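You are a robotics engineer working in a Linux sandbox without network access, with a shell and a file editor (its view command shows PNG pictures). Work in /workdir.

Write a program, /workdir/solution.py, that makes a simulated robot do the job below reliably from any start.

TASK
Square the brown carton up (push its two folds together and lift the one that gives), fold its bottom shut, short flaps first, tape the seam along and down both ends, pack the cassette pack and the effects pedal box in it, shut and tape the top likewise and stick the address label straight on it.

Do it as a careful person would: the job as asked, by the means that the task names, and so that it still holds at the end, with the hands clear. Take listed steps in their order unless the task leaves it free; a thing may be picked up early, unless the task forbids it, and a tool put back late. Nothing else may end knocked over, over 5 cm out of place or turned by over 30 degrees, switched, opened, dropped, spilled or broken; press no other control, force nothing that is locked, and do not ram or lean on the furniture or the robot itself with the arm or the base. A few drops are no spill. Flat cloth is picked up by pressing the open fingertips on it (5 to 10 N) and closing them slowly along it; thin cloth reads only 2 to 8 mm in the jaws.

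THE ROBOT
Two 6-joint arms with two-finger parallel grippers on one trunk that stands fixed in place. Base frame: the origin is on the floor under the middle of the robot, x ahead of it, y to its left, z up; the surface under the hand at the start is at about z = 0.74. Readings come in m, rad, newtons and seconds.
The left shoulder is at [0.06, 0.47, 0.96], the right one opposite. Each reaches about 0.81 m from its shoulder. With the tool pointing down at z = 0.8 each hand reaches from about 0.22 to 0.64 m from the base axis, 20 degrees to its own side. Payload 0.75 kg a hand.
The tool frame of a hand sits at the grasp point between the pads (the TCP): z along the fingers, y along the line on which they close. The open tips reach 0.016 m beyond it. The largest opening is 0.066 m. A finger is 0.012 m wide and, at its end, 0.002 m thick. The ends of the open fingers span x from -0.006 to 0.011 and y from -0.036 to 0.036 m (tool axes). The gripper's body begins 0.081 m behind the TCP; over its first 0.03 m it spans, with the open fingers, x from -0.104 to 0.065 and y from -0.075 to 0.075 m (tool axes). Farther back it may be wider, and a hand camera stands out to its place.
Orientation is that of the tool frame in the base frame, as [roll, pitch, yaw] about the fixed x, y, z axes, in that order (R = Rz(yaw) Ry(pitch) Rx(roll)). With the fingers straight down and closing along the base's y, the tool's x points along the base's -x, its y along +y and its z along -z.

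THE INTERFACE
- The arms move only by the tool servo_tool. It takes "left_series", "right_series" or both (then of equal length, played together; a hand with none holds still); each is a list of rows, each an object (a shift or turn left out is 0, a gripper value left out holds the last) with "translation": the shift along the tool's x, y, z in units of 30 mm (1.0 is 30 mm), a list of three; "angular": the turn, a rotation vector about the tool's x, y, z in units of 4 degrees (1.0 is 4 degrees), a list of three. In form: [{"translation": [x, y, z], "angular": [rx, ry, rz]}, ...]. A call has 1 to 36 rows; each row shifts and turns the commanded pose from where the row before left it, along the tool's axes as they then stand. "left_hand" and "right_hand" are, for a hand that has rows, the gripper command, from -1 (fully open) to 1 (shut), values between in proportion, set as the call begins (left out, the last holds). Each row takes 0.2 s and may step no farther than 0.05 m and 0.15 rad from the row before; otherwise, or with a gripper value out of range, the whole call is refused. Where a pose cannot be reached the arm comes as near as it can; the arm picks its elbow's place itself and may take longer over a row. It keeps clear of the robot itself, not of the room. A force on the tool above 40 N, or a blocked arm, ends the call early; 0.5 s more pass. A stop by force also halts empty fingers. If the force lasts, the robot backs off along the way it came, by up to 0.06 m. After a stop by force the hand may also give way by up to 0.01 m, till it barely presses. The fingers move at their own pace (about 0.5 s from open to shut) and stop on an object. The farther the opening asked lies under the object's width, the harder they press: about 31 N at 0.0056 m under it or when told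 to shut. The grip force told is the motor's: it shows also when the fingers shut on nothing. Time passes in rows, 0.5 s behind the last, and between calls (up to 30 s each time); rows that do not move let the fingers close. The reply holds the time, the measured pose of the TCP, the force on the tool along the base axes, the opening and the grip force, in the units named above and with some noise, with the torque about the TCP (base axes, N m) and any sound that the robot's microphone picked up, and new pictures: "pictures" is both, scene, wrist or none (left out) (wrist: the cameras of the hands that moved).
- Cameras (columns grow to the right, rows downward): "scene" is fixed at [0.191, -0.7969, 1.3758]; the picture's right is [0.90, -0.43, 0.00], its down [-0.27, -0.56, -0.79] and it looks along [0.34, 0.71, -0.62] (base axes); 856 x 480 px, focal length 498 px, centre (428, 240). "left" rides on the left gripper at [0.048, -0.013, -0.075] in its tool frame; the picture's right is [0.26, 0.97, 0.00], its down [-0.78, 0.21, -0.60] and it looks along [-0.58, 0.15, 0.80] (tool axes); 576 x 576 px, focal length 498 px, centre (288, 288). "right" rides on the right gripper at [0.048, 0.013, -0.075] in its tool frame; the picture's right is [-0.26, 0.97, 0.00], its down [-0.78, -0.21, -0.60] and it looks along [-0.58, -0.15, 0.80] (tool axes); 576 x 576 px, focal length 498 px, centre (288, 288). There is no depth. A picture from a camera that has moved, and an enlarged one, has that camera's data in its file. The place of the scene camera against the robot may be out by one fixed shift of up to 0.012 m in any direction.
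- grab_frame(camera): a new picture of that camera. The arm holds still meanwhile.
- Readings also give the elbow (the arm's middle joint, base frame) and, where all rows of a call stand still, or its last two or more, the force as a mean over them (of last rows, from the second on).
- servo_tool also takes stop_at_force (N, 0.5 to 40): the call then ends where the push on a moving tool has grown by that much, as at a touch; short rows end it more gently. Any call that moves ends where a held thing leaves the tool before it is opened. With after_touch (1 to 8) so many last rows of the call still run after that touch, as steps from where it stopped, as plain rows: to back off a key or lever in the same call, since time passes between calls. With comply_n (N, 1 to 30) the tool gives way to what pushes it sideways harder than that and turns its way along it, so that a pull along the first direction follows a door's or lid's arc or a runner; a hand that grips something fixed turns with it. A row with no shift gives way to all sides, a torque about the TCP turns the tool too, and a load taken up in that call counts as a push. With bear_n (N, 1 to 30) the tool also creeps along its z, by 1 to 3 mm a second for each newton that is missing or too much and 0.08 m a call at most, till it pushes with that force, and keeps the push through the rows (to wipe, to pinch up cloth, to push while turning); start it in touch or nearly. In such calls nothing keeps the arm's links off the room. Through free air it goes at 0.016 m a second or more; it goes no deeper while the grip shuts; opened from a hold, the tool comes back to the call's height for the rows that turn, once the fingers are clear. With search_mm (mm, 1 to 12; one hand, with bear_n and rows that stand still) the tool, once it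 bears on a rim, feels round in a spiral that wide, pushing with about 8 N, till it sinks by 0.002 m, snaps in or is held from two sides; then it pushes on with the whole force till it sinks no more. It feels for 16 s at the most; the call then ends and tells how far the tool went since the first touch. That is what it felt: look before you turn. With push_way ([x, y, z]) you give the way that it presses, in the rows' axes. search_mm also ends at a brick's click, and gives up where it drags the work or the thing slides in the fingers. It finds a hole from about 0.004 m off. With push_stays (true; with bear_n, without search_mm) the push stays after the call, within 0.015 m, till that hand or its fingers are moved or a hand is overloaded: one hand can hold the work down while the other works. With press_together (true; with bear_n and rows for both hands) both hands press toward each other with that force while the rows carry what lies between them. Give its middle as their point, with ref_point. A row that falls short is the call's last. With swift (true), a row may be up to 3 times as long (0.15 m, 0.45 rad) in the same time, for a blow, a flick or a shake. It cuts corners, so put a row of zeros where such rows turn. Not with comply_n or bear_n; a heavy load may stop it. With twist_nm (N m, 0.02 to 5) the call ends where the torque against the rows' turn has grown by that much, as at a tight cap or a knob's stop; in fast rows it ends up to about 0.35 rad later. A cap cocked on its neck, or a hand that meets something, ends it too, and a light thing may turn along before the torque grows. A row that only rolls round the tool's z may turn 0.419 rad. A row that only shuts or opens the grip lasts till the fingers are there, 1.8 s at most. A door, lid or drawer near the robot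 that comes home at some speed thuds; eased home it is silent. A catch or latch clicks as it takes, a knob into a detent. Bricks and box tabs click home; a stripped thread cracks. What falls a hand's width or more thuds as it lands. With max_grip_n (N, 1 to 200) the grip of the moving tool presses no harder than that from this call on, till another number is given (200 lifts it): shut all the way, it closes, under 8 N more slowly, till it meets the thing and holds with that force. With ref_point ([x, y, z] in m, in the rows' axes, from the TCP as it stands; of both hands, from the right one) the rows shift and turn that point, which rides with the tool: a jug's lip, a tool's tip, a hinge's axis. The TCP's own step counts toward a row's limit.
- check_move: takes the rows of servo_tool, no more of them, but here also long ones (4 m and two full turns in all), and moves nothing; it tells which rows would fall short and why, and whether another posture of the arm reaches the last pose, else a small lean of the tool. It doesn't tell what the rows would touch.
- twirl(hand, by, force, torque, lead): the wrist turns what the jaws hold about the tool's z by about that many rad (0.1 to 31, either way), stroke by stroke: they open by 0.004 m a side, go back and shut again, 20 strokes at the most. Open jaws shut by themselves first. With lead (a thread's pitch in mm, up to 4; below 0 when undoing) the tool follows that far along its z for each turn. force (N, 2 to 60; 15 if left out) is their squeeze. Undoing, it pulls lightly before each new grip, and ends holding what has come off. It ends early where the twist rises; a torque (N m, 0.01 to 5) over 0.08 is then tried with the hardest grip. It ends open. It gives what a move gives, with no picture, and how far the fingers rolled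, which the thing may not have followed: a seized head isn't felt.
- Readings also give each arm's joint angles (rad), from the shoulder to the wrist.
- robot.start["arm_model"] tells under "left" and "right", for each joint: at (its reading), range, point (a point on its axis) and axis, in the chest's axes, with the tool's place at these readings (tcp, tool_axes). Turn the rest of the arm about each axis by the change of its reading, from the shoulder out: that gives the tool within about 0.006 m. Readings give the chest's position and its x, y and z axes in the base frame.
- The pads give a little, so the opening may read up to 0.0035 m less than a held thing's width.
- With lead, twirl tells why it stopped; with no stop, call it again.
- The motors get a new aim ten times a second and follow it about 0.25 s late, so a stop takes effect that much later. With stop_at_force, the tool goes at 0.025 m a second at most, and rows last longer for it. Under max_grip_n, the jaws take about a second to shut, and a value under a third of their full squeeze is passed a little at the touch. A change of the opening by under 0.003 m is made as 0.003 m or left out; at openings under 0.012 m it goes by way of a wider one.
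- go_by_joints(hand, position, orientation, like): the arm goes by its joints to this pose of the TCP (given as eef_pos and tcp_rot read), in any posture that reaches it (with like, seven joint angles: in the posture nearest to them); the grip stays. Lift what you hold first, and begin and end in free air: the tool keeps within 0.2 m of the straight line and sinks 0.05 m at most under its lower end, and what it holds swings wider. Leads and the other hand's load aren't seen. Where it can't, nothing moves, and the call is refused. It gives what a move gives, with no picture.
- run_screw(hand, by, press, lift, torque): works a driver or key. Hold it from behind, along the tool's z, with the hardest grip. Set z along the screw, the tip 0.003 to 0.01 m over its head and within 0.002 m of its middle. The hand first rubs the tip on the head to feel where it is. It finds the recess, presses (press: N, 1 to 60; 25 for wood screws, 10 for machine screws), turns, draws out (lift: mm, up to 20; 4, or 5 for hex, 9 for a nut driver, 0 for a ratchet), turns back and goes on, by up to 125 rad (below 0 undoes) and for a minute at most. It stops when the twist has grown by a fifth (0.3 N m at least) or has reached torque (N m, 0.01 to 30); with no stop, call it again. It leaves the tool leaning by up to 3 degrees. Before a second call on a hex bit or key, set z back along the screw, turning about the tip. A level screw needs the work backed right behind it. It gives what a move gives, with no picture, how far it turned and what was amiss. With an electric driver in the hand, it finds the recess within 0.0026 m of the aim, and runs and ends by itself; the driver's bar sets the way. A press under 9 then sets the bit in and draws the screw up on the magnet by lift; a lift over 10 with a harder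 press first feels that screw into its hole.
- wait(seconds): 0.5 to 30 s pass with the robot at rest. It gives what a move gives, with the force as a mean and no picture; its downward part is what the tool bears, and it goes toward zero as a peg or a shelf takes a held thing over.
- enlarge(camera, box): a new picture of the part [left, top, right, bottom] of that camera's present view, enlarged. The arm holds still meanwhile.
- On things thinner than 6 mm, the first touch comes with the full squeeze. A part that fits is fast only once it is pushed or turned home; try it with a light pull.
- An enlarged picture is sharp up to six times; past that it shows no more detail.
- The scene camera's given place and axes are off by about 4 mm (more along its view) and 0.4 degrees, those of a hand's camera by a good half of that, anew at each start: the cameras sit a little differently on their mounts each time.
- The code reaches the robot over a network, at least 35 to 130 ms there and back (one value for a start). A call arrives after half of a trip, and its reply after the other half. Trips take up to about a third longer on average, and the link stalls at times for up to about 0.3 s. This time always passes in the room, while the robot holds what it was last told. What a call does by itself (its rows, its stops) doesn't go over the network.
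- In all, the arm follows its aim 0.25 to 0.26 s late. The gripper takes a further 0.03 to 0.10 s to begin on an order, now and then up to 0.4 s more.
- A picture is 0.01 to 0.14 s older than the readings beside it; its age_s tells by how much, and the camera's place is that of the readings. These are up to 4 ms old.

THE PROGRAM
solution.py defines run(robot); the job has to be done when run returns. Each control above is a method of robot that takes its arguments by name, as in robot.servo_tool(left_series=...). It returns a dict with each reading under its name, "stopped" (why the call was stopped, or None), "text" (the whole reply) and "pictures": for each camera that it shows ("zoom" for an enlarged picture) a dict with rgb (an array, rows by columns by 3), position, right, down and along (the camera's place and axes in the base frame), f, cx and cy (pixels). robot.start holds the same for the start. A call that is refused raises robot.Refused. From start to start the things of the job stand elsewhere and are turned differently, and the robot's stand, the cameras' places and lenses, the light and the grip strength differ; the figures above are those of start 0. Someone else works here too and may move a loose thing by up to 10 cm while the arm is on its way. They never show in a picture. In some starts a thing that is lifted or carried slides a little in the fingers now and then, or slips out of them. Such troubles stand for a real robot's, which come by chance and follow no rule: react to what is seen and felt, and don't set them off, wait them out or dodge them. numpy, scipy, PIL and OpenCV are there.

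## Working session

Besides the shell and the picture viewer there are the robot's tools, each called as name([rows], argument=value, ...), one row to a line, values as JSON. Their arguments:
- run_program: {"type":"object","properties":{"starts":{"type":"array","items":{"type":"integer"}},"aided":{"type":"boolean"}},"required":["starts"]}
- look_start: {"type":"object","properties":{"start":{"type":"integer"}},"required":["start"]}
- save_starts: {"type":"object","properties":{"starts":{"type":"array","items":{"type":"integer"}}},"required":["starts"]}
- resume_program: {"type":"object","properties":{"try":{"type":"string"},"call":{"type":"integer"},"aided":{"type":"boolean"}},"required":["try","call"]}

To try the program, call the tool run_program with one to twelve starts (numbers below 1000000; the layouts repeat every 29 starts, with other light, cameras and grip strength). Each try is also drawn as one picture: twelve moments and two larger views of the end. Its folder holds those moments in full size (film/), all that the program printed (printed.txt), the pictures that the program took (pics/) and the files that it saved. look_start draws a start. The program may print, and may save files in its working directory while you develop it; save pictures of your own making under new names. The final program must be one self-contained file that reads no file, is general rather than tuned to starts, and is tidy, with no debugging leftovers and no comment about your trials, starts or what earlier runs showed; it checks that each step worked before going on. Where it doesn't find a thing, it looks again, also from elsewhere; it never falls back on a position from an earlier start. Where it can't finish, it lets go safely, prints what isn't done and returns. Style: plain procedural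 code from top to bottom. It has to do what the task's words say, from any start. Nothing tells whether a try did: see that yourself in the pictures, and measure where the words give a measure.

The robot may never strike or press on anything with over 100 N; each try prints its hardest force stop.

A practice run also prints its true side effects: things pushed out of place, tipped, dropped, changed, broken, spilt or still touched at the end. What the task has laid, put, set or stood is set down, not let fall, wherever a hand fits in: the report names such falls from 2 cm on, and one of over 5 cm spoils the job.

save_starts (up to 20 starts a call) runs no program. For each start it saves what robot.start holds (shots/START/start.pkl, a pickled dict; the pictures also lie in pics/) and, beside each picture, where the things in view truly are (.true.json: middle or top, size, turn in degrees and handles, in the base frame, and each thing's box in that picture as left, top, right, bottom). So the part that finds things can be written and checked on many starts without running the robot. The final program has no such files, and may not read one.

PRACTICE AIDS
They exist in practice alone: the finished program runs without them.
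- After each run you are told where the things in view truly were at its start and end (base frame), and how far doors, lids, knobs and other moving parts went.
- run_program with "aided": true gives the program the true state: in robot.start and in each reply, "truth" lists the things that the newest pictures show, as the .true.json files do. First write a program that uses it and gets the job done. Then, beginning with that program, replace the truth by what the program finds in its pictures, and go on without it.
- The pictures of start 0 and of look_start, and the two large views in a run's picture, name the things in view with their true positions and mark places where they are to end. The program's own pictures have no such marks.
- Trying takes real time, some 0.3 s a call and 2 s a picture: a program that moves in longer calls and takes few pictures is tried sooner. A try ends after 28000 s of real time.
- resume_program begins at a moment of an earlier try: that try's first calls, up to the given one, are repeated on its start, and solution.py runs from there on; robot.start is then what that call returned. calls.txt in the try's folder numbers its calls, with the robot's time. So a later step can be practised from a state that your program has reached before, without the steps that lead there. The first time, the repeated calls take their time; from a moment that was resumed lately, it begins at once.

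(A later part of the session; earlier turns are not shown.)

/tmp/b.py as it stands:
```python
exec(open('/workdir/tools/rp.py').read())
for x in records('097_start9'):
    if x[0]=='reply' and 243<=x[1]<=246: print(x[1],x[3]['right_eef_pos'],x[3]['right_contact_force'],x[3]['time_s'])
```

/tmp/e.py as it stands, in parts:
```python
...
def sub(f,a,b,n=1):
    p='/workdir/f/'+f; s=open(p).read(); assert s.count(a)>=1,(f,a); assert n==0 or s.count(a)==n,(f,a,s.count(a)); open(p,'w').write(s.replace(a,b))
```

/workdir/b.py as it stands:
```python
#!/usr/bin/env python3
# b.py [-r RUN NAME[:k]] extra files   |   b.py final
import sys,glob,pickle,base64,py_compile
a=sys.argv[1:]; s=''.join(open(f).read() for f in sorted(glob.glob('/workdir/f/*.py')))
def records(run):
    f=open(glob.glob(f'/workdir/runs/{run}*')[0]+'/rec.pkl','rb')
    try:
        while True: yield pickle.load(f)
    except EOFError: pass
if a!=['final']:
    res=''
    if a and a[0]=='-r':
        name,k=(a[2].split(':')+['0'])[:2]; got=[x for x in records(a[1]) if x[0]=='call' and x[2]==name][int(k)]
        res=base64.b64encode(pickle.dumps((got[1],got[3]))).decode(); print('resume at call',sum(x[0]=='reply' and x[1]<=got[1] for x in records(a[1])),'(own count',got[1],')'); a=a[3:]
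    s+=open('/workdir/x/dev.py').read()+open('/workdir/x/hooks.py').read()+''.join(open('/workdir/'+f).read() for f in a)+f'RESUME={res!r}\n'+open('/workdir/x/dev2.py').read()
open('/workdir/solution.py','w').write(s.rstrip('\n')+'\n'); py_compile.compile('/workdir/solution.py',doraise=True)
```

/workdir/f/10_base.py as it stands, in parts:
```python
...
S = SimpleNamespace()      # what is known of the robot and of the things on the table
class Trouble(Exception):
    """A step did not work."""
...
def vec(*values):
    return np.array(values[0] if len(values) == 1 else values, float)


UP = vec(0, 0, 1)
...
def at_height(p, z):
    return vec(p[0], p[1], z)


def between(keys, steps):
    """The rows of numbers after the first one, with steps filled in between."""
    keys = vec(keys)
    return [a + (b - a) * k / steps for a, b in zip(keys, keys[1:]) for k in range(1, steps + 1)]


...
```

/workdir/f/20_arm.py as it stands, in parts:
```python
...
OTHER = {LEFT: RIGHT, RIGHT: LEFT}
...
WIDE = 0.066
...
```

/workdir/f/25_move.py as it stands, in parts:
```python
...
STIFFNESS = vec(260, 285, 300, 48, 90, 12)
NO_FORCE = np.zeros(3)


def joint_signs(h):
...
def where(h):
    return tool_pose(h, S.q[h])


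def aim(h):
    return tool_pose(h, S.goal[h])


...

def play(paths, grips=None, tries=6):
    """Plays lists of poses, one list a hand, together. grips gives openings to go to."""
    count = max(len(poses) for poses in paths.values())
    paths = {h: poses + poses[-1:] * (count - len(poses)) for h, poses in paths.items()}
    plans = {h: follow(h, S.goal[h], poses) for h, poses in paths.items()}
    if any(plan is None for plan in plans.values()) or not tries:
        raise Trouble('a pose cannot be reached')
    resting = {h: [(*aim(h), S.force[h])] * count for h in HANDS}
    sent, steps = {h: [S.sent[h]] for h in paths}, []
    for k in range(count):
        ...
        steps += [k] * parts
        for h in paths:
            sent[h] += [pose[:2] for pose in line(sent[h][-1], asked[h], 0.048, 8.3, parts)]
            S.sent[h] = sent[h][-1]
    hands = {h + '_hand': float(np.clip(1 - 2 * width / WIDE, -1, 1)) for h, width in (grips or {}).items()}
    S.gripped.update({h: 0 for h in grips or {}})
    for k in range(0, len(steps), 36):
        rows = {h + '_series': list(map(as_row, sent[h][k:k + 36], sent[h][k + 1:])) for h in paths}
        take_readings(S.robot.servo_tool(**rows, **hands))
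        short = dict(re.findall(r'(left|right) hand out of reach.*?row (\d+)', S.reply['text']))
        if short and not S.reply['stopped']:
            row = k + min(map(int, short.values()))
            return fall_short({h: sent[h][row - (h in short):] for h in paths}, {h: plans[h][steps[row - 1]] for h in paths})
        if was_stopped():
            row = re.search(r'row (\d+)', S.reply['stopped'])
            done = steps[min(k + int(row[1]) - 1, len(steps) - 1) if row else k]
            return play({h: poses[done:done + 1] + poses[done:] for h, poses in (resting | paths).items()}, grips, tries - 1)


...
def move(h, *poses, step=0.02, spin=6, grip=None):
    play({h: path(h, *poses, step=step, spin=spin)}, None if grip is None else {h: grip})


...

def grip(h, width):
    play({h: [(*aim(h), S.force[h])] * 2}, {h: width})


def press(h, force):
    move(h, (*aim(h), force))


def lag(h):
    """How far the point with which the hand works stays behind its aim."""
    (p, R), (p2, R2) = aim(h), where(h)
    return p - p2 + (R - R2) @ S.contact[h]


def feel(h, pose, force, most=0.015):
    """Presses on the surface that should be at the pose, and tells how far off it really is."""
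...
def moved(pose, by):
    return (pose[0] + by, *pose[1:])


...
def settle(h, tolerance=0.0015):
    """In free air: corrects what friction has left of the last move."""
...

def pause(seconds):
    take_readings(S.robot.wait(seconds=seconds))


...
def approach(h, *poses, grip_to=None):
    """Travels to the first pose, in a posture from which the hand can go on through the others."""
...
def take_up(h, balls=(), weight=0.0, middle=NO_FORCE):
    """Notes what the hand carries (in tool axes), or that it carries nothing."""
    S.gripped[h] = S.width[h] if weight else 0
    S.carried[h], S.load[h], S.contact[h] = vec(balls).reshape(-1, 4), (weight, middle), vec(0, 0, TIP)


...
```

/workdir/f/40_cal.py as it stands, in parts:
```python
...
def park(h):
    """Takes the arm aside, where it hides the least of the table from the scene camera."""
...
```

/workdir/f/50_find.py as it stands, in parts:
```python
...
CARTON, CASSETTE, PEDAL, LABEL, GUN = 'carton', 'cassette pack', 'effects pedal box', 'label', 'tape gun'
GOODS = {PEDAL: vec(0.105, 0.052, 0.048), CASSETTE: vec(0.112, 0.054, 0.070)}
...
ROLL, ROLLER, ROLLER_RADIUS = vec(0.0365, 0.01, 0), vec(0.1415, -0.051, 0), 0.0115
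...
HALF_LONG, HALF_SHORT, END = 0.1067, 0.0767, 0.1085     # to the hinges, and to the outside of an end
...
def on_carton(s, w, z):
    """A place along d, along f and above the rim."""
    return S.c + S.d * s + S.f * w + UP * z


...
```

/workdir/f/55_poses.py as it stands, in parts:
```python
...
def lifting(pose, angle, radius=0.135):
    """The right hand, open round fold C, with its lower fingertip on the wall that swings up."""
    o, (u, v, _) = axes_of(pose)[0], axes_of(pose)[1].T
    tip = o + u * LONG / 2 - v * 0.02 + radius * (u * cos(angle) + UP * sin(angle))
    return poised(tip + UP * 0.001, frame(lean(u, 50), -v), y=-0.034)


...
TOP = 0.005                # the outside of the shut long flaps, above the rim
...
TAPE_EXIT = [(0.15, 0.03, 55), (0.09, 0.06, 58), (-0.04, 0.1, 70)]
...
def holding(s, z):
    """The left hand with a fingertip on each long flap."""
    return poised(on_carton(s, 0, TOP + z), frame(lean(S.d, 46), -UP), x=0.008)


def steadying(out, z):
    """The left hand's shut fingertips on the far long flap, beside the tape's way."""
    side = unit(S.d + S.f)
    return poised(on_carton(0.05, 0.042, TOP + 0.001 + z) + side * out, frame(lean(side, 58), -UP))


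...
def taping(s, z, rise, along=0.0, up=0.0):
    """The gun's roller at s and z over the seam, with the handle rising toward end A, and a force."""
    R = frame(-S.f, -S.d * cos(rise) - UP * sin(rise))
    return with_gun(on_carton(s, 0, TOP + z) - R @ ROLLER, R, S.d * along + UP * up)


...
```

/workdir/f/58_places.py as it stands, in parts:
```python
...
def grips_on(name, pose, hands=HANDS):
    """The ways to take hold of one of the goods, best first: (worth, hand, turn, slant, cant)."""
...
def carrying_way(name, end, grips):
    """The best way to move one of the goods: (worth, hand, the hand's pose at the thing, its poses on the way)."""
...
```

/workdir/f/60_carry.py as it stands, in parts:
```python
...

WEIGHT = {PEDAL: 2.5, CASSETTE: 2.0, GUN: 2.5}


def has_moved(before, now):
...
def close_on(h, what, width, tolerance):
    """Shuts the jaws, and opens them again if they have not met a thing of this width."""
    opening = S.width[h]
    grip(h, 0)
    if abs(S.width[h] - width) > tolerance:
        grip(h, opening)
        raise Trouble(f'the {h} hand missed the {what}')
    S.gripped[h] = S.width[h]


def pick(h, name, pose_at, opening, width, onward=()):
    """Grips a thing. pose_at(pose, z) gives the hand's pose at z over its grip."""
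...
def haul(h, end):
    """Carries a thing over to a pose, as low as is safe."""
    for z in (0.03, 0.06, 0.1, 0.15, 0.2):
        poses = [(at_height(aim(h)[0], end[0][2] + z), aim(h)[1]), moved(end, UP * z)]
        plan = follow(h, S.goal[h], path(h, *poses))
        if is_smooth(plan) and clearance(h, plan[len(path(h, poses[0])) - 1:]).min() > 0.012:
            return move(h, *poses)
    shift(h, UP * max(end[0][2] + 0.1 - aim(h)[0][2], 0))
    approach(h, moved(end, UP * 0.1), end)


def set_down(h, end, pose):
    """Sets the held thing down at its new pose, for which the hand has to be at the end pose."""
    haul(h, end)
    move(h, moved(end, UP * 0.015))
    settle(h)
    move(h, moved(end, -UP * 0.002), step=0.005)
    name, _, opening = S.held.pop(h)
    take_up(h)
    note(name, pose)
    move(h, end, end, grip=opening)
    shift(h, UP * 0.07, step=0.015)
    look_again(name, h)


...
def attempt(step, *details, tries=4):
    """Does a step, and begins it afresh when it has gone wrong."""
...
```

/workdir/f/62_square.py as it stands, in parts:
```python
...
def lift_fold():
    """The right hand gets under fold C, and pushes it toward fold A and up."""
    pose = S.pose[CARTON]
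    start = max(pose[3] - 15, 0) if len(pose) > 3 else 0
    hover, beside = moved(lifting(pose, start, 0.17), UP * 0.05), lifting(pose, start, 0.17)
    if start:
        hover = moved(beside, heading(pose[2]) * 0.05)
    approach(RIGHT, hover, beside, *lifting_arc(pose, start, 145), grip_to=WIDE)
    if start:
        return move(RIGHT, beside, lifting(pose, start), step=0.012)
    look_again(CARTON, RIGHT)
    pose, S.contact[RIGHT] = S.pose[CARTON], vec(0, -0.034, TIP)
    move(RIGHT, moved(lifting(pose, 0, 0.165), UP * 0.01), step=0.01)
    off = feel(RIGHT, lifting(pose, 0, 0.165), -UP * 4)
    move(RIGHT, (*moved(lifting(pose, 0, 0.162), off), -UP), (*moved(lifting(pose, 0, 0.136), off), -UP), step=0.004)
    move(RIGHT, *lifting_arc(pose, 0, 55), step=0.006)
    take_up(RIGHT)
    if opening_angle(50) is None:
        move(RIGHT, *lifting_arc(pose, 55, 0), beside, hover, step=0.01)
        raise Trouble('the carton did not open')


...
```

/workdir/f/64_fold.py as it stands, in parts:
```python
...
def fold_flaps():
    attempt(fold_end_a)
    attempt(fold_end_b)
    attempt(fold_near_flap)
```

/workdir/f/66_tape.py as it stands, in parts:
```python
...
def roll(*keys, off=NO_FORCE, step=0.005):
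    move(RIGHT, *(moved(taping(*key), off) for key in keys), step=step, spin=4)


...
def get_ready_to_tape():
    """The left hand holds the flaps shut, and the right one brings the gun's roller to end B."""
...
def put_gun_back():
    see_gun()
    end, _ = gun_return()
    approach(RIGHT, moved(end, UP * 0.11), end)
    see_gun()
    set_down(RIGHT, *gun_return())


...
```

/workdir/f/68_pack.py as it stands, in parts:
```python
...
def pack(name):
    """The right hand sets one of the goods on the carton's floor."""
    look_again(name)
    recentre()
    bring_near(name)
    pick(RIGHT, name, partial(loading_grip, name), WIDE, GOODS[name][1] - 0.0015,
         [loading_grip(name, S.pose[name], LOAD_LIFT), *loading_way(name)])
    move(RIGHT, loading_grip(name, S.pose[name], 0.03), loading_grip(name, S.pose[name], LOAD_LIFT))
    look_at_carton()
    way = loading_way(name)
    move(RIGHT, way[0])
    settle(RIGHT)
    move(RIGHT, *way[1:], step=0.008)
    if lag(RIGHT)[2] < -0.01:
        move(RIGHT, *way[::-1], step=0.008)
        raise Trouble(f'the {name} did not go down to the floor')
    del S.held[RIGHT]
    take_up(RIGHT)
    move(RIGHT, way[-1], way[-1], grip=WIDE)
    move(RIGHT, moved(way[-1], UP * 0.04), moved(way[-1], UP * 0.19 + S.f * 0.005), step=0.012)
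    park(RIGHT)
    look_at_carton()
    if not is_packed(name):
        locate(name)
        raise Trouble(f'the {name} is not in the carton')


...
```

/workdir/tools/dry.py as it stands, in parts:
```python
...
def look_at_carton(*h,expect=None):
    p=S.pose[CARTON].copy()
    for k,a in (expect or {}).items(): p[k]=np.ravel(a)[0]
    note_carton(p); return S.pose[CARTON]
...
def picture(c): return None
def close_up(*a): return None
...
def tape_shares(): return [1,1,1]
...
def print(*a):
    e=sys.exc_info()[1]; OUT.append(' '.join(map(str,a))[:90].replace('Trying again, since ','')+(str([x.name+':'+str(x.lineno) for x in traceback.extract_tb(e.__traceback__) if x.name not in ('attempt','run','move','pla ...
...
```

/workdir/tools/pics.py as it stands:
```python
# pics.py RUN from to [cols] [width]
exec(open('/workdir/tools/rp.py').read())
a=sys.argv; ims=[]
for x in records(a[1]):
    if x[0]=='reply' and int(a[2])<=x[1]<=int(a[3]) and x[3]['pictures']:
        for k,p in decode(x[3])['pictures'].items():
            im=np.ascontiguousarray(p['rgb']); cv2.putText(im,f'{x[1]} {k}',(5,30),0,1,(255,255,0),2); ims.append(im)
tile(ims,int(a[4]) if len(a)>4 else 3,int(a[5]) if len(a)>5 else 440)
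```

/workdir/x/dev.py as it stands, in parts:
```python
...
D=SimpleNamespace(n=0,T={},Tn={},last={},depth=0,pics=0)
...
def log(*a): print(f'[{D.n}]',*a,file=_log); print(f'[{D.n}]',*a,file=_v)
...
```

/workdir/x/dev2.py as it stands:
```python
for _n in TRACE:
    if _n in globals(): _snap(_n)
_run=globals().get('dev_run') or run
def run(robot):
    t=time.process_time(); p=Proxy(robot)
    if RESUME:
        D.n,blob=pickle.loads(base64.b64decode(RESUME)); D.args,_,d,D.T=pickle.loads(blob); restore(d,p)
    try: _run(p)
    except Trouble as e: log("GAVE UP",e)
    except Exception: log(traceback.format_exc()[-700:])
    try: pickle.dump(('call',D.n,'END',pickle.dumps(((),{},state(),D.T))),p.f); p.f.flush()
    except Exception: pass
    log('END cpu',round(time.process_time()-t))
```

```bash
cd /workdir; cut -c1-220 runs/115_start29/log.txt
```

```text
[500] {'by': 180, 'slant': 14, 'cant': 0}
[505]       see cassette [  0.502   0.112 -60.313] err [1.5 0.6 0.7] q0.34
[511] start  ([0.499, 0.11, 0.775], 119.0, 0, array([-2.,  4., 21.])) [0.501 0.114 0.796] 27.2 0.049
[513] 3s  ([0.499, 0.11, 0.775], 119.0, 0, array([-2.,  4., 21.])) [0.501 0.114 0.796] 27.1 0.049
[515] up1  ([0.498, 0.111, 0.782], 119.0, 0, array([-3.,  4., 20.])) [0.5   0.115 0.802] 27.3 0.049
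[517] up3  ([0.499, 0.11, 0.797], 119.0, 1, array([-3.,  3., 26.])) [0.5   0.114 0.823] 27.4 0.0493
[519] hauled  ([0.385, 0.075, 0.794], 43.0, 2, array([-1.,  3., 32.])) [0.391 0.078 0.826] 27.3 0.049
[521] wait  ([0.385, 0.074, 0.794], 43.0, 2, array([-1.,  2., 32.])) [0.391 0.077 0.826] 27.1 0.049
[523] wait  ([0.385, 0.074, 0.793], 43.0, 2, array([-1.,  2., 33.])) [0.391 0.077 0.825] 26.8 0.049
[525] wait  ([0.385, 0.074, 0.793], 43.0, 2, array([-1.,  2., 32.])) [0.391 0.077 0.825] 27.2 0.049
[527] wait  ([0.384, 0.074, 0.792], 43.0, 2, array([-1.,  3., 33.])) [0.391 0.077 0.824] 26.6 0.049
[527] END cpu 1
```

```bash
cd /workdir; python3 - <<'E'
import glob,re
for d in sorted(glob.glob('/workdir/runs/1*')):
    try: L=open(d+'/verbose.txt').read().split('\n')
    except: continue
    out=[]; name=''
    for i,l in enumerate(L):
        m=re.search(r'> pick (\w+) (\w+)',l)
        if m: name=m[1][0]+':'+m[2][:3]
        m=re.search(r'(set_down|pack) \d+ [lr] .*lag \[(.*?)\] F.*w ([\d.]+)',l)
        if m and i+1<len(L):
            n=re.search(r'(set_down|pack) \d+ [lr] .*w ([\d.]+)',L[i+1])
            if n and float(n[2])>float(m[3])+5: out.append(f'{name}{"P" if m[1]=="pack" else ""} {m[2].split()[2]}')
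    if out: print(d[-12:],' | '.join(out))
E
grep -h "gun psi" runs/11[13]*/log.txt | awk '{print $4}' | tr '\n' ' '; grep -B3 -A6 "not where it was" runs/113_start34/log.txt | cut -c1-170
```

```text
s/100_start9 r:tap -1.1 | l:eff -3.3 | l:eff -2.4 | l:eff -2.6
s/101_start9 l:eff -2.1
s/102_start9 l:eff -2.3 | r:effP -1.3
s/103_start9 l:eff -2.8 | r:effP -2.3
s/104_start9 l:eff -3.2 | r:effP -1.4 | l:cas -4.4 | r:casP -3.8 | r:tap -4.3
s/106_start1 l:cas -0.2 | l:eff -2.7
/106_start13 l:cas -2.
/106_start16 r:tap -5.6
/106_start20 l:cas -2.8 | r:tap -6.5 | l:eff -0.9 | r:effP 0.3 | l:cas -1.3 | r:casP -4.5
/107_start30 l:cas -1.1 | l:eff -15.7
/107_start42 r:cas -6.6 | r:cas -2.1 | r:tap -5.2 | r:tap -4.4 | r:tap -5.7 | r:tap -4.6 | r:tap -5.3 | r:tap -7.1 | r:tap -4.6 | r:tap -4.9
/107_start45 r:tap -8.1
/107_start49 l:cas -2.7
/111_start30 l:cas -2.6 | l:eff -1.3 | r:tap -0.7 | l:eff -2.6 | r:effP -0.8 | l:cas -2.5 | r:casP -3.9 | r:tap -0.1
/111_start42 l:cas -2. | r:tap -3.1 | l:eff -1.8 | r:effP -2.1 | l:cas -1.8 | r:casP -2.1 | r:tap -3.9
/111_start74 r:tap -5.6 | l:eff -0.9 | r:effP -0.5
/111_start78 l:cas -2.7 | r:tap -5.6 | l:eff -1.1 | r:effP -1.6 | l:cas -1.6 | r:casP -3.1 | r:tap -5.6
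/113_start29 l:eff -3.1 | l:cas -3.9 | r:tap -9.7 | l:eff -2.8 | r:effP -2.8 | l:cas -13. | r:casP -4. | r:tap -8.1
/113_start31 l:eff -1.5
/113_start32 l:eff -3.6
/113_start34 l:eff -2.5 | r:tap -4.7 | l:eff -2.7 | r:effP -0.2 | l:cas -1.8 | r:casP 1.1 | r:tap -1.6
40.4 39.8 40.4 39.4 41.3 40.5 43.6 43.4 42.3 45.4 50.4 50.5 51.1 52.8 51.4 44.3 46.4 46.9 48.6 50.6 50.7 52.1 51.2 50.0 52.1 50.9 50.9 50.9 57.2 51.4 50.8 51.1 50.7 49.3 50.7 45.2 45.7 45.7 47.6 50.0 43.6 43.4 43.0 47.0 51.2 44.6 54.0 53.7 54.4 55.2 54.6 53.2 54.1 53.7 54.4 [472]    > carry cassette pack
[477]       > locate cassette pack
[480]       see cassette [   0.419    0.251 -108.526] err [-4.2  3.  -1.5] q0.23
[480]      TROUBLE the cassette pack is not where it was ['pick:1884', 'reach_for:1862']
[480]  > let_go
[482]  > check_table
[484]       carton [ 0.456 -0.147] [130.   0.  -1.   1.   2.   1.] q0.24 err [-2.  7.] 1 z0.792 tilt90 lw89 f1 l0 bNone rNone
[484]  > pack cassette pack
[485]       see cassette [   0.419    0.252 -106.362] err [-4.1  3.7  0.6] q0.34
[485]   > recentre
```

```bash
cd /workdir; cp -r f bak/05; python3 - <<'E'
exec(open('/workdir/tools/e.py').read())
sub('25_move.py','''def play(paths, grips=None, tries=6):
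    """Plays lists of poses, one list a hand, together. grips gives openings to go to."""''','''def play(paths, grips=None, tries=6, **options):
    """Plays lists of poses, one list a hand, together. grips gives openings to go to."""''')
sub('25_move.py','S.robot.servo_tool(**rows, **hands))','S.robot.servo_tool(**rows, **hands, **options))')
sub('25_move.py','''            return play({h: poses[done:done + 1] + poses[done:] for h, poses in (resting | paths).items()}, grips, tries - 1)''',
'''            rest = {h: poses[done:done + 1] + poses[done:] for h, poses in (resting | paths).items()}
            return play(rest, grips, tries - 1)''')
sub('25_move.py','''def grip(h, width):
    play({h: [(*aim(h), S.force[h])] * 2}, {h: width})''','''def grip(h, width, squeeze=FULL_SQUEEZE):
    play({h: [(*aim(h), S.force[h])] * 2}, {h: width}, max_grip_n=squeeze)''')
sub('25_move.py','''NO_FORCE = np.zeros(3)
''','''NO_FORCE = np.zeros(3)
FULL_SQUEEZE = 200
''')
sub('25_move.py','''def pause(seconds):''','''def skim(h, poses):
    """Leads the hand closely over a surface, and corrects its height after each short step."""
    sunk = 0
    for pose in poses:
        move(h, moved(pose, UP * sunk), step=0.004)
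        sunk = lag(h)[2]


def pause(seconds):''')
sub('62_square.py','''    move(RIGHT, (*moved(lifting(pose, 0, 0.162), off), -UP), (*moved(lifting(pose, 0, 0.136), off), -UP), step=0.004)
''','''    skim(RIGHT, [moved(lifting(pose, 0, radius), off + UP * 0.0017) for radius in np.linspace(0.165, 0.137, 6)])
''')
sub('60_carry.py','''WEIGHT = {PEDAL: 2.5, CASSETTE: 2.0, GUN: 2.5}
''','''WEIGHT = {PEDAL: 2.5, CASSETTE: 2.0, GUN: 2.5}
SQUEEZE = {PEDAL: 18, CASSETTE: 16, GUN: FULL_SQUEEZE}
''')
sub('60_carry.py','''    grip(h, 0)
    if abs(S.width[h] - width) > tolerance:
        grip(h, opening)
''','''    grip(h, 0, SQUEEZE.get(what, FULL_SQUEEZE))
    if abs(S.width[h] - width) > tolerance:
        move(h, aim(h), aim(h), grip=opening)
''')
sub('60_carry.py','''def set_down(h, end, pose):''','''def lower(h, poses):
    """Lowers the held thing through the poses, but not beyond a touch: it may have slid in the fingers."""
    floor = 0
    for p, R in poses:
        move(h, (at_height(p, max(p[2], floor)), R), step=0.006)
        if lag(h)[2] < -0.0055:
            floor = where(h)[0][2] - 0.002


def set_down(h, end, pose):''')
sub('60_carry.py','''    move(h, moved(end, UP * 0.015))
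    settle(h)
    move(h, moved(end, -UP * 0.002), step=0.005)
''','''    move(h, moved(end, UP * 0.025))
    settle(h)
    lower(h, [moved(end, UP * z) for z in (0.013, 0.005, -0.002)])
    end = at_height(end[0], max(where(h)[0][2], end[0][2])), end[1]
''')
sub('60_carry.py','for z in (0.03, 0.06, 0.1, 0.15, 0.2):','for z in (0.04, 0.07, 0.1, 0.15, 0.2):')
sub('68_pack.py','''    move(RIGHT, *way[1:], step=0.008)
    if lag(RIGHT)[2] < -0.01:
        move(RIGHT, *way[::-1], step=0.008)
        raise Trouble(f'the {name} did not go down to the floor')
    del S.held[RIGHT]
    take_up(RIGHT)
    move(RIGHT, way[-1], way[-1], grip=WIDE)
''','''    move(RIGHT, way[1], step=0.008)
    lower(RIGHT, way[2:])
    if where(RIGHT)[0][2] > way[-1][0][2] + 0.022:
        move(RIGHT, *way[1::-1], step=0.008)
        raise Trouble(f'the {name} did not go down to the floor')
    del S.held[RIGHT]
    take_up(RIGHT)
    move(RIGHT, aim(RIGHT), aim(RIGHT), grip=WIDE)
''')
E
grep -n "close_on" f/*.py; grep -n "GOODS *=" -A3 f/*.py; cat > x/a.py <<'E'
def dev_run(robot):
    name,place=D.args
    _, h, pose_at, poses = carrying_way(name, place, grips_on(name, S.pose[name]))
    def look(tag):
        v=close_up(where(h)[0],0.12); t=D.last.get('cassette pack'); p,R=where(h); log(tag,S.heard,t and (t['centre'],t['yaw'],t['tilt'],((vec(t['centre'])-p)@R*1000).round()),p,S.reply[h+'_gripper_force'],S.width[h])
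    S.heard=''; park(OTHER[h]); log(pose_at.keywords)
    pick(h, name, pose_at, WIDE, GOODS[name][1] - 0.0015, poses[1:])
    look('start')
    haul(h,poses[-1]); look('hauled')
    set_down(h, poses[-1], place); park(h)
    attempt(pack,name)
    fold_flaps(); get_ready_to_tape()
E
./b.py -r 113_start29 carry:3 x/a.py
```

```text
f/60_carry.py:27:def close_on(h, what, width, tolerance):
f/60_carry.py:50:    close_on(h, name, width, 0.005)
f/62_square.py:105:    close_on(RIGHT, 'carton', 0.003, 0.0025)
f/64_fold.py:11:    close_on(RIGHT, 'carton', 0.003, 0.0025)
f/64_fold.py:64:    close_on(LEFT, 'flap', 0.003, 0.0025)
f/50_find.py:5:GOODS = {PEDAL: vec(0.105, 0.052, 0.048), CASSETTE: vec(0.112, 0.054, 0.070)}
f/50_find.py-6-COLOUR = {PEDAL: 'teal', CASSETTE: 'orange'}
f/50_find.py-7-LABEL_LENGTH, LABEL_WIDTH, FEEDER_TOP = 0.114, 0.076, 0.815
f/50_find.py-8-LONG, SHORT, FLAP = 0.21, 0.15, 0.075                  # the carton's walls and flaps
resume at call 496 (own count 500 )
```

resume_program(try="113_start29", call=496, aided=true)

```text
start 29: the program ran to its end; ended at 1124 s after 167 calls; force stops 0; side effects: post carton back top is still touched; post carton front top is still touched; post gun is still touched; picture: runs/116_start29/film.png
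truly, at the start (base frame, m): brown carton middle [0.459, -0.203, 0.742], turned -56.0 degrees; cassette pack middle [0.473, 0.024, 0.775], turned 75.0 degrees; brown carton inside top [0.422, -0.228, 0.818], turned -56.0 degrees; effects pedal box middle [0.35, 0.133, 0.764], turned -138.0 degrees; address label middle [0.612, 0.03, 0.815], turned -129.0 degrees; brown carton front bottom flap middle [0.385, -0.253, 0.742], turned to 0.0 degrees (shut 90.0, open 0.0); brown carton left bottom flap middle [0.372, -0.226, 0.748], turned to 0.0 degrees (shut 90.0, open 0.0); brown carton back bottom flap middle [0.47, -0.377, 0.751], turned to 0.0 degrees (shut 90.0, open 0.0); brown carton left wall middle [0.442, -0.178, 0.748], turned to 2.0 degrees (shut 90.0, open 0.0); brown carton back wall middle [0.543, -0.327, 0.751], turned to 178.0 degrees (shut 90.0, open 0.0); brown carton left top flap middle [0.512, -0.131, 0.748], turned to 0.0 degrees (shut 90.0, open 0.0); brown carton front top flap middle [0.532, -0.153, 0.742], turned to 0.0 degrees (shut 90.0, open 0.0); brown carton back top flap middle [0.617, -0.277, 0.751], turned to 0.0 degrees (shut 90.0, open 0.0); label feeder middle [0.632, 0.013, 0.777], turned -129.0 degrees; red tape gun middle [0.523, -0.584, 0.769], turned -10.0 degrees
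truly, at the end (base frame, m): brown carton middle [0.391, -0.196, 0.792], turned 127.0 degrees; cassette pack middle [0.463, -0.14, 0.778], turned 39.0 degrees; effects pedal box middle [0.499, -0.185, 0.771], turned 37.0 degrees; address label middle [0.612, 0.03, 0.815], turned -129.0 degrees; brown carton right top flap middle [0.41, -0.093, 0.832], turned to 100.6 degrees (shut 90.0, open 0.0); red tape gun middle [0.611, -0.354, 0.878], turned 128.0 degrees; brown carton back top flap middle [0.482, -0.124, 0.843], turned to 90.3 degrees (shut 90.0, open 0.0); brown carton right wall middle [0.387, -0.064, 0.792], turned to 89.1 degrees (shut 90.0, open 0.0); brown carton front top flap middle [0.422, -0.173, 0.843], turned to 90.3 degrees (shut 90.0, open 0.0); brown carton back wall middle [0.512, -0.101, 0.792], turned to 90.9 degrees (shut 90.0, open 0.0); brown carton left top flap middle [0.493, -0.204, 0.839], turned to 90.0 degrees (shut 90.0, open 0.0); brown carton left wall middle [0.517, -0.233, 0.792], turned to 89.1 degrees (shut 90.0, open 0.0); label feeder middle [0.632, 0.013, 0.777], turned -129.0 degrees; carton leaflet middle [0.838, -0.227, 0.873], turned -87.0 degrees
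truly, parts that move: brown carton front bottom flap turns from 90 (shut) to 0 (open) degrees: 0 at the start, 0 to 90.3 on the way, 90 at the end; brown carton left bottom flap turns from 90 (shut) to 0 (open) degrees: 0 at the start, 0 to 89.9 on the way, 89.7 at the end; brown carton back bottom flap turns from 90 (shut) to 0 (open) degrees: 0 at the start, 0 to 90.2 on the way, 90 at the end; brown carton left wall turns from 90 (shut) to 0 (open) degrees: 2 at the start, 2 to 89.1 on the way, 89.1 at the end; brown carton back wall turns from 90 (shut) to 0 (open) degrees: 178 at the start, 90.9 to 178 on the way, 90.9 at the end; brown carton left top flap turns from 90 (shut) to 0 (open) degrees: 0 at the start, 0 to 110.3 on the way, 90 at the end; brown carton front top flap turns from 90 (shut) to 0 (open) degrees: 0 at the start, 0 to 90.3 on the way, 90.3 at the end; brown carton back top flap turns from 90 (shut) to 0 (open) degrees: 0 at the start, -0.6 to 90.3 on the way, 90.3 at the end
```

```bash
cd /workdir; cut -c1-170 runs/116_start29/verbose.txt | head -60 | grep -v settle; tail -3 runs/116_start29/log.txt
```

```text
[500] {'by': 180, 'slant': 14, 'cant': 0}
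[500] > pick left cassette pack 0.066 0.0525
[501]     approach 539 l [0.394 0.472 1.043] lag [ 2.8 -1.8 -1.4] F [0. 0. 0.] [2. 1. 0.] w 66.1
[503]  > look_again cassette pack left
[505]       see cassette [  0.502   0.112 -60.217] err [1.8 0.8 0.8] q0.33
[506]     pick 1896 l [0.501 0.115 0.839] lag [-0.3 -0.8 -1.7] F [0. 0. 0.] [ 2. -1.  3.] w 66.1
[508]     pick 1899 l [0.501 0.115 0.81 ] lag [-1.  -0.5 -1.1] F [0. 0. 0.] [ 2. -2.  2.] w 66.1
[509]     pick 1899 l [0.501 0.114 0.797] lag [-0.8  0.1 -2.4] F [0. 0. 0.] [ 1. -1.  3.] w 66.1
[510]     close_on 1883 l [0.501 0.114 0.795] lag [-0.6  0.  -0.5] F [0. 0. 0.] [ 2. -0.  7.] w 50.8
[511] start  ([0.499, 0.11, 0.775], 119.0, 0, array([-3.,  4., 20.])) [0.501 0.114 0.795] 16.9 0.0508
[512]     haul 1915 l [0.393 0.079 0.835] lag [-1.9 -0.9 -0.2] F [0. 0. 0.] [-4.  5. -2.] w 50.5
[513] hauled  ([0.387, 0.077, 0.815], 43.0, 1, array([ 1.,  2., 21.])) [0.393 0.079 0.835] 16.7 0.0505
[513] > set_down left
[514]     haul 1915 l [0.393 0.079 0.835] lag [-1.7 -0.7 -0.1] F [0. 0. 0.] [-4.  4. -1.] w 50.5
[515]     set_down 1932 l [0.392 0.078 0.821] lag [-1.2  0.1 -1.2] F [0. 0. 0.] [ 1. -1. -1.] w 50.5
[517]     lower 1924 l [0.392 0.079 0.809] lag [-0.7 -0.5 -0.6] F [0. 0. 0.] [ 2. -1.  1.] w 50.5
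[518]     lower 1924 l [0.392 0.078 0.8  ] lag [-1.  -0.  -0.2] F [0. 0. 0.] [ 1. -2. -0.] w 50.5
[519]     lower 1924 l [0.392 0.078 0.795] lag [-0.8  0.3 -1.8] F [0. 0. 0.] [ 2. -2.  1.] w 50.5
[520]     set_down 1939 l [0.391 0.077 0.796] lag [ 0.3  1.3 -0.9] F [0. 0. 0.] [ 5. -5. -3.] w 65.5
[521]     set_down 1940 l [0.389 0.077 0.865] lag [2.  0.9 0.3] F [0. 0. 0.] [-1.  1. -2.] w 65.5
[521]  > look_again cassette pack left
[523]       see cassette [ 0.389  0.077 43.245] err [4.3 1.9 0.2] q0.40
[525] > pack cassette pack
[525]  > look_again cassette pack
[526]       see cassette [ 0.391  0.077 43.51 ] err [5.9 2.  0.5] q0.43
[526]  > recentre
[526]  > bring_near cassette pack
[526]  > pick right cassette pack 0.066 0.0525
[527]     approach 539 r [ 0.379 -0.569  1.042] lag [ 2.7 -1.  -0.9] F [0. 0. 0.] [ 3. -0. -0.] w 66.1
[530]   > look_again cassette pack right
[532]       see cassette [ 0.39   0.077 42.566] err [ 5.   2.3 -0.4] q0.48
[533]     pick 1896 r [0.406 0.091 0.85 ] lag [-1.  -0.5 -2.4] F [0. 0. 0.] [2. 2. 2.] w 66.1
[536]     pick 1899 r [0.404 0.092 0.821] lag [ 0.3 -0.7 -0.9] F [0. 0. 0.] [2. 4. 2.] w 66.1
[537]     pick 1899 r [0.404 0.09  0.808] lag [ 0.8  0.6 -1.6] F [0. 0. 0.] [2. 2. 2.] w 66.1
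[538]     close_on 1883 r [0.404 0.09  0.805] lag [0.6 1.  1.3] F [0. 0. 0.] [-3. -8.  2.] w 50.5
[539]     pack 2436 r [0.404 0.091 1.027] lag [ 0.4 -0.5  4.4] F [0. 0. 0.] [ 0. -1. -6.] w 50.5
[539]  > look_at_carton
[540]       carton [ 0.455 -0.147] [130.   1.   3.  -1.  -0.  -1.] q0.19 err [5. 1.] 1 z0.792 tilt90 lw89 f0 l0 b1 r0
[541]     pack 2439 r [ 0.478 -0.118  1.003] lag [-0.8 -0.1  1. ] F [0. 0. 0.] [-8. -7. -5.] w 50.5
[543]     pack 2441 r [ 0.477 -0.121  0.845] lag [-0.4  2.5 -1.4] F [0. 0. 0.] [ 2.  1. -1.] w 50.5
[544]     lower 1924 r [ 0.477 -0.121  0.817] lag [0.3 2.9 2.6] F [0. 0. 0.] [ 6.  5. -5.] w 50.5
[545]     lower 1924 r [ 0.482 -0.128  0.818] lag [1.8 0.7 2.2] F [0. 0. 0.] [ 3.  5. -4.] w 50.5
[546]     lower 1924 r [ 0.483 -0.128  0.817] lag [ 0.8  1.1 -4. ] F [0. 0. 0.] [-1. -0.  5.] w 50.5
[547]     pack 2448 r [ 0.483 -0.127  0.817] lag [ 1.2  0.4 -3.9] F [0. 0. 0.] [-2.  1.  7.] w 65.3
[548]     pack 2449 r [ 0.487 -0.125  1.   ] lag [0.8 1.7 3.2] F [0. 0. 0.] [-1. -0. -4.] w 65.5
[550]  > look_at_carton
[551]       carton [ 0.458 -0.15 ] [129.   1.   1.   0.  -1.   1.] q0.17 err [4. 2.] -0 z0.792 tilt90 lw89 f0 l0 bNone rNone
[551]  > is_packed cassette pack
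[552]        packed 1.0
[552] > fold_end_a
[552]  > recentre
[552]  > pinch_wall 7
[553]     approach 539 r [ 0.381 -0.57   1.041] lag [0.9 0.7 0.1] F [0. 0. 0.] [ 4. -1.  1.] w 39.7
[555]   > look_at_carton right
[557]       carton [ 0.457 -0.149] [129.   0.   1.   2.  -1.  -2.] q0.16 err [3. 3.] -0 z0.792 tilt90 lw89 f0 l0 b1 r0
[662]       gun psi 41.4 [144.  33. 117.] q0.35 err [5. 2. 4.]
[667]       gun psi 41.1 [143.  35. 116.] q0.31 err [5. 2. 5.]
[667] END cpu 29
```

```bash
cd /workdir; head -4 x/b.py; cat > x/a.py <<'E'
DEPTH=0.055
def rpos():
    p,R=where(RIGHT); x=p+R@S.contact[RIGHT]-on_carton(0,0,TOP); return (vec(x@S.d,x@S.f,x[2])*1000).round(1)
def st(key,off):
    S.heard=''; roll(tuple(key),off=off); log('   key',vec(key),rpos(),S.heard)
def dev_run(robot):
    at, r = END + ROLLER_RADIUS, ROLLER_RADIUS; Z=-DEPTH
    press(LEFT, -UP * 18)
    roll((-at - 0.008, Z, 125)); picture(RIGHT)
    wall = feel(RIGHT, taping(-at, Z, 125), S.d * 5.5); log(rpos())
    for z in np.arange(Z+0.004,-0.009,0.004): st((-at,z,125,5.5,1),wall)
    roll((-at, -0.01, 125), (-at - 0.003, 0.01, 115), (-END - 0.005, 0.022, 95), (-0.098, 0.02, 80), off=wall)
    top = feel(RIGHT, moved(taping(-0.098, r, 80), wall), -UP * 7)
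    roll((-0.05, r, 74, 1, -7), (0.01, r, 70, 1, -7), off=wall + top)
    move(LEFT, holding(0.06, 0), holding(0.06, 0.008), holding(0.075, 0.02), holding(0.12, 0.03), step=0.006)
    approach(LEFT, steadying(0.045, 0.035), steadying(0, 0.01), steadying(0, 0), grip_to=0)
    move(LEFT, steadying(0, 0.01), step=0.012)
    move(LEFT, steadying(0, 0), (*steadying(0, 0), -UP * 22), step=0.005)
    roll((0.06, r, 56, 1, -9), (0.098, r, 45, 1, -9), (0.098, r, 45), (0.105, 0.024, 42), (END + 0.024, 0.02, 38),
         (at + 0.012, -0.012, 32), off=wall + top)
    wall = top + feel(RIGHT, moved(taping(at, -0.012, 32), top), -S.d * 5.5)
    for key in between([(at,-0.012,32,-5.5,0),(at, -0.035, 28, -5.5, -1), (at, Z, 25, -5.5, -1), (at, Z, 35, -4,0), (at, Z, 55, -4,0)],4): st(key,wall)
    roll((at, Z, 55), (at + 0.015, -0.06, 55), (at + 0.028, -0.065, 55), off=wall)
    move(LEFT, steadying(0, 0), steadying(0.01, 0.025), steadying(0.08, 0.09), step=0.01)
    park(LEFT); roll(*TAPE_EXIT, step=0.02); S.way_out={}
    put_gun_back(); park(RIGHT); S.taped.add(S.rim); look_at_carton(); tape_shares()
E
./b.py -r 116_start29 END x/a.py; tail -2 runs/116_start29/calls.txt
```

```text
def rpos():
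    p,R=where(RIGHT); x=p+R@S.contact[RIGHT]-on_carton(0,0,TOP); return (vec(x@S.d,x@S.f,x[2])*1000).round(1)
def st(key,off):
    S.heard=''; roll(key,off=off); log('   key',np.round(key,3),rpos(),S.heard)
resume at call 167 (own count 667 )
662 1124.2 s enlarge
663 1124.4 s grab_frame
```

resume_program(try="116_start29", call=663, aided=true)

```text
start 29: the program ran to its end; ended at 1256 s after 87 calls; force stops 0; side effects: none; picture: runs/117_start29/film.png
truly, at the start (base frame, m): brown carton middle [0.459, -0.203, 0.742], turned -56.0 degrees; cassette pack middle [0.473, 0.024, 0.775], turned 75.0 degrees; brown carton inside top [0.422, -0.228, 0.818], turned -56.0 degrees; effects pedal box middle [0.35, 0.133, 0.764], turned -138.0 degrees; address label middle [0.612, 0.03, 0.815], turned -129.0 degrees; brown carton front bottom flap middle [0.385, -0.253, 0.742], turned to 0.0 degrees (shut 90.0, open 0.0); brown carton left bottom flap middle [0.372, -0.226, 0.748], turned to 0.0 degrees (shut 90.0, open 0.0); brown carton back bottom flap middle [0.47, -0.377, 0.751], turned to 0.0 degrees (shut 90.0, open 0.0); brown carton left wall middle [0.442, -0.178, 0.748], turned to 2.0 degrees (shut 90.0, open 0.0); brown carton back wall middle [0.543, -0.327, 0.751], turned to 178.0 degrees (shut 90.0, open 0.0); brown carton left top flap middle [0.512, -0.131, 0.748], turned to 0.0 degrees (shut 90.0, open 0.0); brown carton front top flap middle [0.532, -0.153, 0.742], turned to 0.0 degrees (shut 90.0, open 0.0); brown carton back top flap middle [0.617, -0.277, 0.751], turned to 0.0 degrees (shut 90.0, open 0.0); label feeder middle [0.632, 0.013, 0.777], turned -129.0 degrees; red tape gun middle [0.523, -0.584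, 0.769], turned -10.0 degrees
truly, at the end (base frame, m): brown carton middle [0.391, -0.196, 0.792], turned 127.0 degrees; address label middle [0.612, 0.03, 0.815], turned -129.0 degrees; brown carton left top flap middle [0.493, -0.204, 0.839], turned to 90.0 degrees (shut 90.0, open 0.0); brown carton right wall middle [0.387, -0.064, 0.792], turned to 89.1 degrees (shut 90.0, open 0.0); brown carton left wall middle [0.517, -0.233, 0.792], turned to 89.1 degrees (shut 90.0, open 0.0); brown carton right top flap middle [0.41, -0.093, 0.832], turned to 100.6 degrees (shut 90.0, open 0.0); brown carton front top flap middle [0.422, -0.173, 0.843], turned to 90.2 degrees (shut 90.0, open 0.0); brown carton back top flap middle [0.482, -0.124, 0.843], turned to 90.3 degrees (shut 90.0, open 0.0); red tape gun middle [0.531, -0.587, 0.769], turned -7.0 degrees; brown carton back wall middle [0.512, -0.101, 0.792], turned to 90.9 degrees (shut 90.0, open 0.0); brown carton front bottom flap middle [0.422, -0.173, 0.742], turned to 90.0 degrees (shut 90.0, open 0.0); carton leaflet middle [0.838, -0.227, 0.873], turned -87.0 degrees; label feeder middle [0.632, 0.013, 0.777], turned -129.0 degrees
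truly, parts that move: brown carton front bottom flap turns from 90 (shut) to 0 (open) degrees: 0 at the start, 0 to 90.3 on the way, 90 at the end; brown carton left bottom flap turns from 90 (shut) to 0 (open) degrees: 0 at the start, 0 to 89.9 on the way, 89.7 at the end; brown carton back bottom flap turns from 90 (shut) to 0 (open) degrees: 0 at the start, 0 to 90.2 on the way, 90 at the end; brown carton left wall turns from 90 (shut) to 0 (open) degrees: 2 at the start, 2 to 89.1 on the way, 89.1 at the end; brown carton back wall turns from 90 (shut) to 0 (open) degrees: 178 at the start, 90.9 to 178 on the way, 90.9 at the end; brown carton left top flap turns from 90 (shut) to 0 (open) degrees: 0 at the start, 0 to 110.3 on the way, 90 at the end; brown carton front top flap turns from 90 (shut) to 0 (open) degrees: 0 at the start, 0 to 90.4 on the way, 90.2 at the end; brown carton back top flap turns from 90 (shut) to 0 (open) degrees: 0 at the start, -0.6 to 90.4 on the way, 90.3 at the end
```

```bash
cd /workdir; cut -c1-140 runs/117_start29/log.txt | grep -v '!!'
```

```text
[672]       feel right [-1.   1.3  0. ] lag [ 2.2 -0.5 -2.1]
[672] [-116.6   -1.4  -52.9]
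[673]    key [ -0.12   -0.051 125.      5.5     1.   ] [-115.5    0.1  -47.6] 
[674]    key [ -0.12   -0.047 125.      5.5     1.   ] [-114.6   -0.   -44.8] 
[675]    key [ -0.12   -0.043 125.      5.5     1.   ] [-114.    -0.7  -40.2] snap, rip
[676]    key [ -0.12   -0.039 125.      5.5     1.   ] [-113.8   -0.4  -36.4] 
[677]    key [ -0.12   -0.035 125.      5.5     1.   ] [-113.7   -0.5  -32.6] 
[678]    key [ -0.12   -0.031 125.      5.5     1.   ] [-113.9   -0.5  -27.9] rip
[679]    key [ -0.12   -0.027 125.      5.5     1.   ] [-113.4   -0.9  -25.1] 
[680]    key [ -0.12   -0.023 125.      5.5     1.   ] [-113.4   -0.4  -20. ] 
[681]    key [ -0.12   -0.019 125.      5.5     1.   ] [-113.    -0.3  -15.5] 
[682]    key [ -0.12   -0.015 125.      5.5     1.   ] [-113.2   -0.4  -12.2] 
[683]    key [ -0.12   -0.011 125.      5.5     1.   ] [-112.9   -0.    -7.5] rip
[687]       feel right [0.  0.  4.7] lag [ 0.6 -0.1 -0. ]
[698]       feel right [ 0.8 -1.1  0. ] lag [ 1.8  2.1 -0.9]
[699]    key [ 0.12  -0.018 31.    -5.5   -0.25 ] [116.4  -4.2 -11. ] 
[700]    key [ 0.12  -0.024 30.    -5.5   -0.5  ] [116.2  -4.2 -16.5] 
[701]    key [ 0.12  -0.029 29.    -5.5   -0.75 ] [116.6  -2.6 -23.1] 
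[702]    key [ 0.12  -0.035 28.    -5.5   -1.   ] [116.5  -2.6 -29.6] rip
[703]    key [ 0.12 -0.04 27.25 -5.5  -1.  ] [116.5  -4.1 -34.3] 
[704]    key [ 0.12  -0.045 26.5   -5.5   -1.   ] [116.8  -4.  -38.6] snap, rip
[705]    key [ 0.12 -0.05 25.75 -5.5  -1.  ] [116.8  -3.7 -41.8] 
[706]    key [ 0.12  -0.055 25.    -5.5   -1.   ] [117.1  -4.1 -49.5] rip
[707]    key [ 0.12  -0.055 27.5   -5.125 -0.75 ] [116.7  -3.2 -51.9] 
[708]    key [ 0.12  -0.055 30.    -4.75  -0.5  ] [116.1  -2.8 -51.1] 
[709]    key [ 0.12  -0.055 32.5   -4.375 -0.25 ] [115.5  -2.9 -50.1] 
[710]    key [ 0.12  -0.055 35.    -4.     0.   ] [115.3  -1.8 -49.7] 
[711]    key [ 0.12  -0.055 40.    -4.     0.   ] [114.1  -0.8 -49.2] 
[712]    key [ 0.12  -0.055 45.    -4.     0.   ] [113.1  -1.  -49.2] snap
[713]    key [ 0.12  -0.055 50.    -4.     0.   ] [114.5   0.5 -46.7] 
[714]    key [ 0.12  -0.055 55.    -4.     0.   ] [116.3   1.5 -43.6] 
[720] > put_gun_back
[722]       gun psi 39.6 [147.  40. 110.] q0.24 err [-1.  1. 10.]
[729]       gun psi 49.7 [131.  37. 139.] q0.41 err [7. 2. 6.]
[742]       see tape gun [ 0.54  -0.586 -7.067] err [ 8.5  0.5 -0.1] q0.28
[745]       carton [ 0.458 -0.148] [128.   1.  90.  90.  90.  90.] q0.16 err [7. 1.] 1 z0.792 tilt90 lw89 f90 l90 bNone rNone
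[754]        tape [1. 1. 1.]
[754] END cpu 4
```

```bash
cd /workdir; head -5 runs/104_start9/log.txt | cut -c1-150; grep -E "run_tape|snap|tape \[|turn_over|feel" runs/100_start9/log.txt runs/104_start9/log.txt | cut -c1-150; grep -E "^\[(63[89]|64[0-4]|65[6-9]|660)\]" runs/104_start9/verbose.txt | cut -c1-150; wc -l runs/10[045]_start9/calls.txt; head -3 runs/105_start9/calls.txt; python3 tools/pics.py 105_start9 528 590 3 500
```

```text
[415] > pack effects pedal box
[416]       see effects  [  0.388   0.18  -93.691] err [1.1 0.4 0.3] q0.34
[416]  > recentre
[416]  > bring_near effects pedal box
[416]   > carry effects pedal box
runs/100_start9/log.txt:[339] > run_tape
runs/100_start9/log.txt:[344]       feel right [-1.8  2.1  0. ] lag [ 0.8  0.5 -0.9]
runs/100_start9/log.txt:[348]       feel right [0.  0.  0.2] lag [-2.7 -1.4  0.1]
runs/100_start9/log.txt:[360]       feel right [-0.  0.  0.] lag [ 1.   1.7 -0.6]
runs/100_start9/log.txt:[361]   !! servo_tool  ['heard: rip, snap']
runs/100_start9/log.txt:[388] > turn_over
runs/104_start9/log.txt:[638]  > run_tape
runs/104_start9/log.txt:[642]       feel right [-0.6  0.8  0. ] lag [ 0.9  0.2 -1.1]
runs/104_start9/log.txt:[643]   !! servo_tool  ['heard: snap, rip, rip']
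runs/104_start9/log.txt:[646]       feel right [ 0.   0.  -0.8] lag [ 2.5  0.5 -0. ]
runs/104_start9/log.txt:[658]       feel right [ 1.1 -1.4  0. ] lag [ 2.8  3.2 -0.9]
runs/104_start9/log.txt:[659]   !! servo_tool  ['heard: rip, rip, snap, rip, snap']
runs/104_start9/log.txt:[694]        tape [1. 1. 1.]
[638]       gun psi 40.0 [143.  32. 118.] q0.30 err [ 3.  2. -2.]
[638]  > run_tape
[639]     run_tape 2188 l [ 0.414 -0.08   0.861] lag [-0.4 -4.   0.6] F [  0.   0. -18.] [ 2. -2. 18.] w 50.0
[640]     roll 2163 r [ 0.612 -0.344  0.917] lag [ 0.6 -1.5  2.7] F [0. 0. 0.] [ 8. -0. -6.] w 21.8
[640]   > feel right
[641]   !! servo_tool  ['heard: rip']
[641]     feel 416 r [ 0.607 -0.341  0.919] lag [ 1.4 -0.2 -0.7] F [-3.  4.  0.] [11. -5. -6.] w 21.8
[642]     feel 423 r [ 0.607 -0.341  0.919] lag [ 0.9  0.2 -1.1] F [-3.  4.  0.] [12. -5. -6.] w 21.8
[642]       feel right [-0.6  0.8  0. ] lag [ 0.9  0.2 -1.1]
[643]   !! servo_tool  ['heard: snap, rip, rip']
[644]     roll 2163 r [ 0.513 -0.214  1.049] lag [ 1.9 -1.4  3.8] F [0. 0. 0.] [ 6.  3. -4.] w 21.8
[644]   > feel right
[656]     roll 2163 r [0.289 0.08  0.958] lag [2.1 0.3 2.2] F [0. 0. 0.] [-1. -9. -4.] w 21.8
[656]   > feel right
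[657]   !! servo_tool  ['heard: rip']
[657]     feel 416 r [0.295 0.069 0.957] lag [ 1.9  3.7 -1.3] F [ 3. -4.  0.] [-2. 14. -6.] w 21.8
[658]     feel 423 r [0.296 0.068 0.957] lag [ 2.8  3.2 -0.9] F [ 3. -4.  0.] [-3. 13. -6.] w 21.8
[658]       feel right [ 1.1 -1.4  0. ] lag [ 2.8  3.2 -0.9]
[659]   !! servo_tool  ['heard: rip, rip, snap, rip, snap']
[659]     roll 2163 r [0.331 0.021 0.96 ] lag [ 2.   2.2 -1.6] F [ 2. -3.  0.] [-1. 12. -4.] w 21.9
[660]     roll 2163 r [0.32  0.039 0.943] lag [1.8 1.7 1.9] F [0. 0. 0.] [-1. -8. -4.] w 21.8
  483 runs/100_start9/calls.txt
  742 runs/104_start9/calls.txt
  580 runs/105_start9/calls.txt
 1805 total
1 1.2 s go_by_joints
2 2.4 s go_by_joints
3 3.8 s go_by_joints
```

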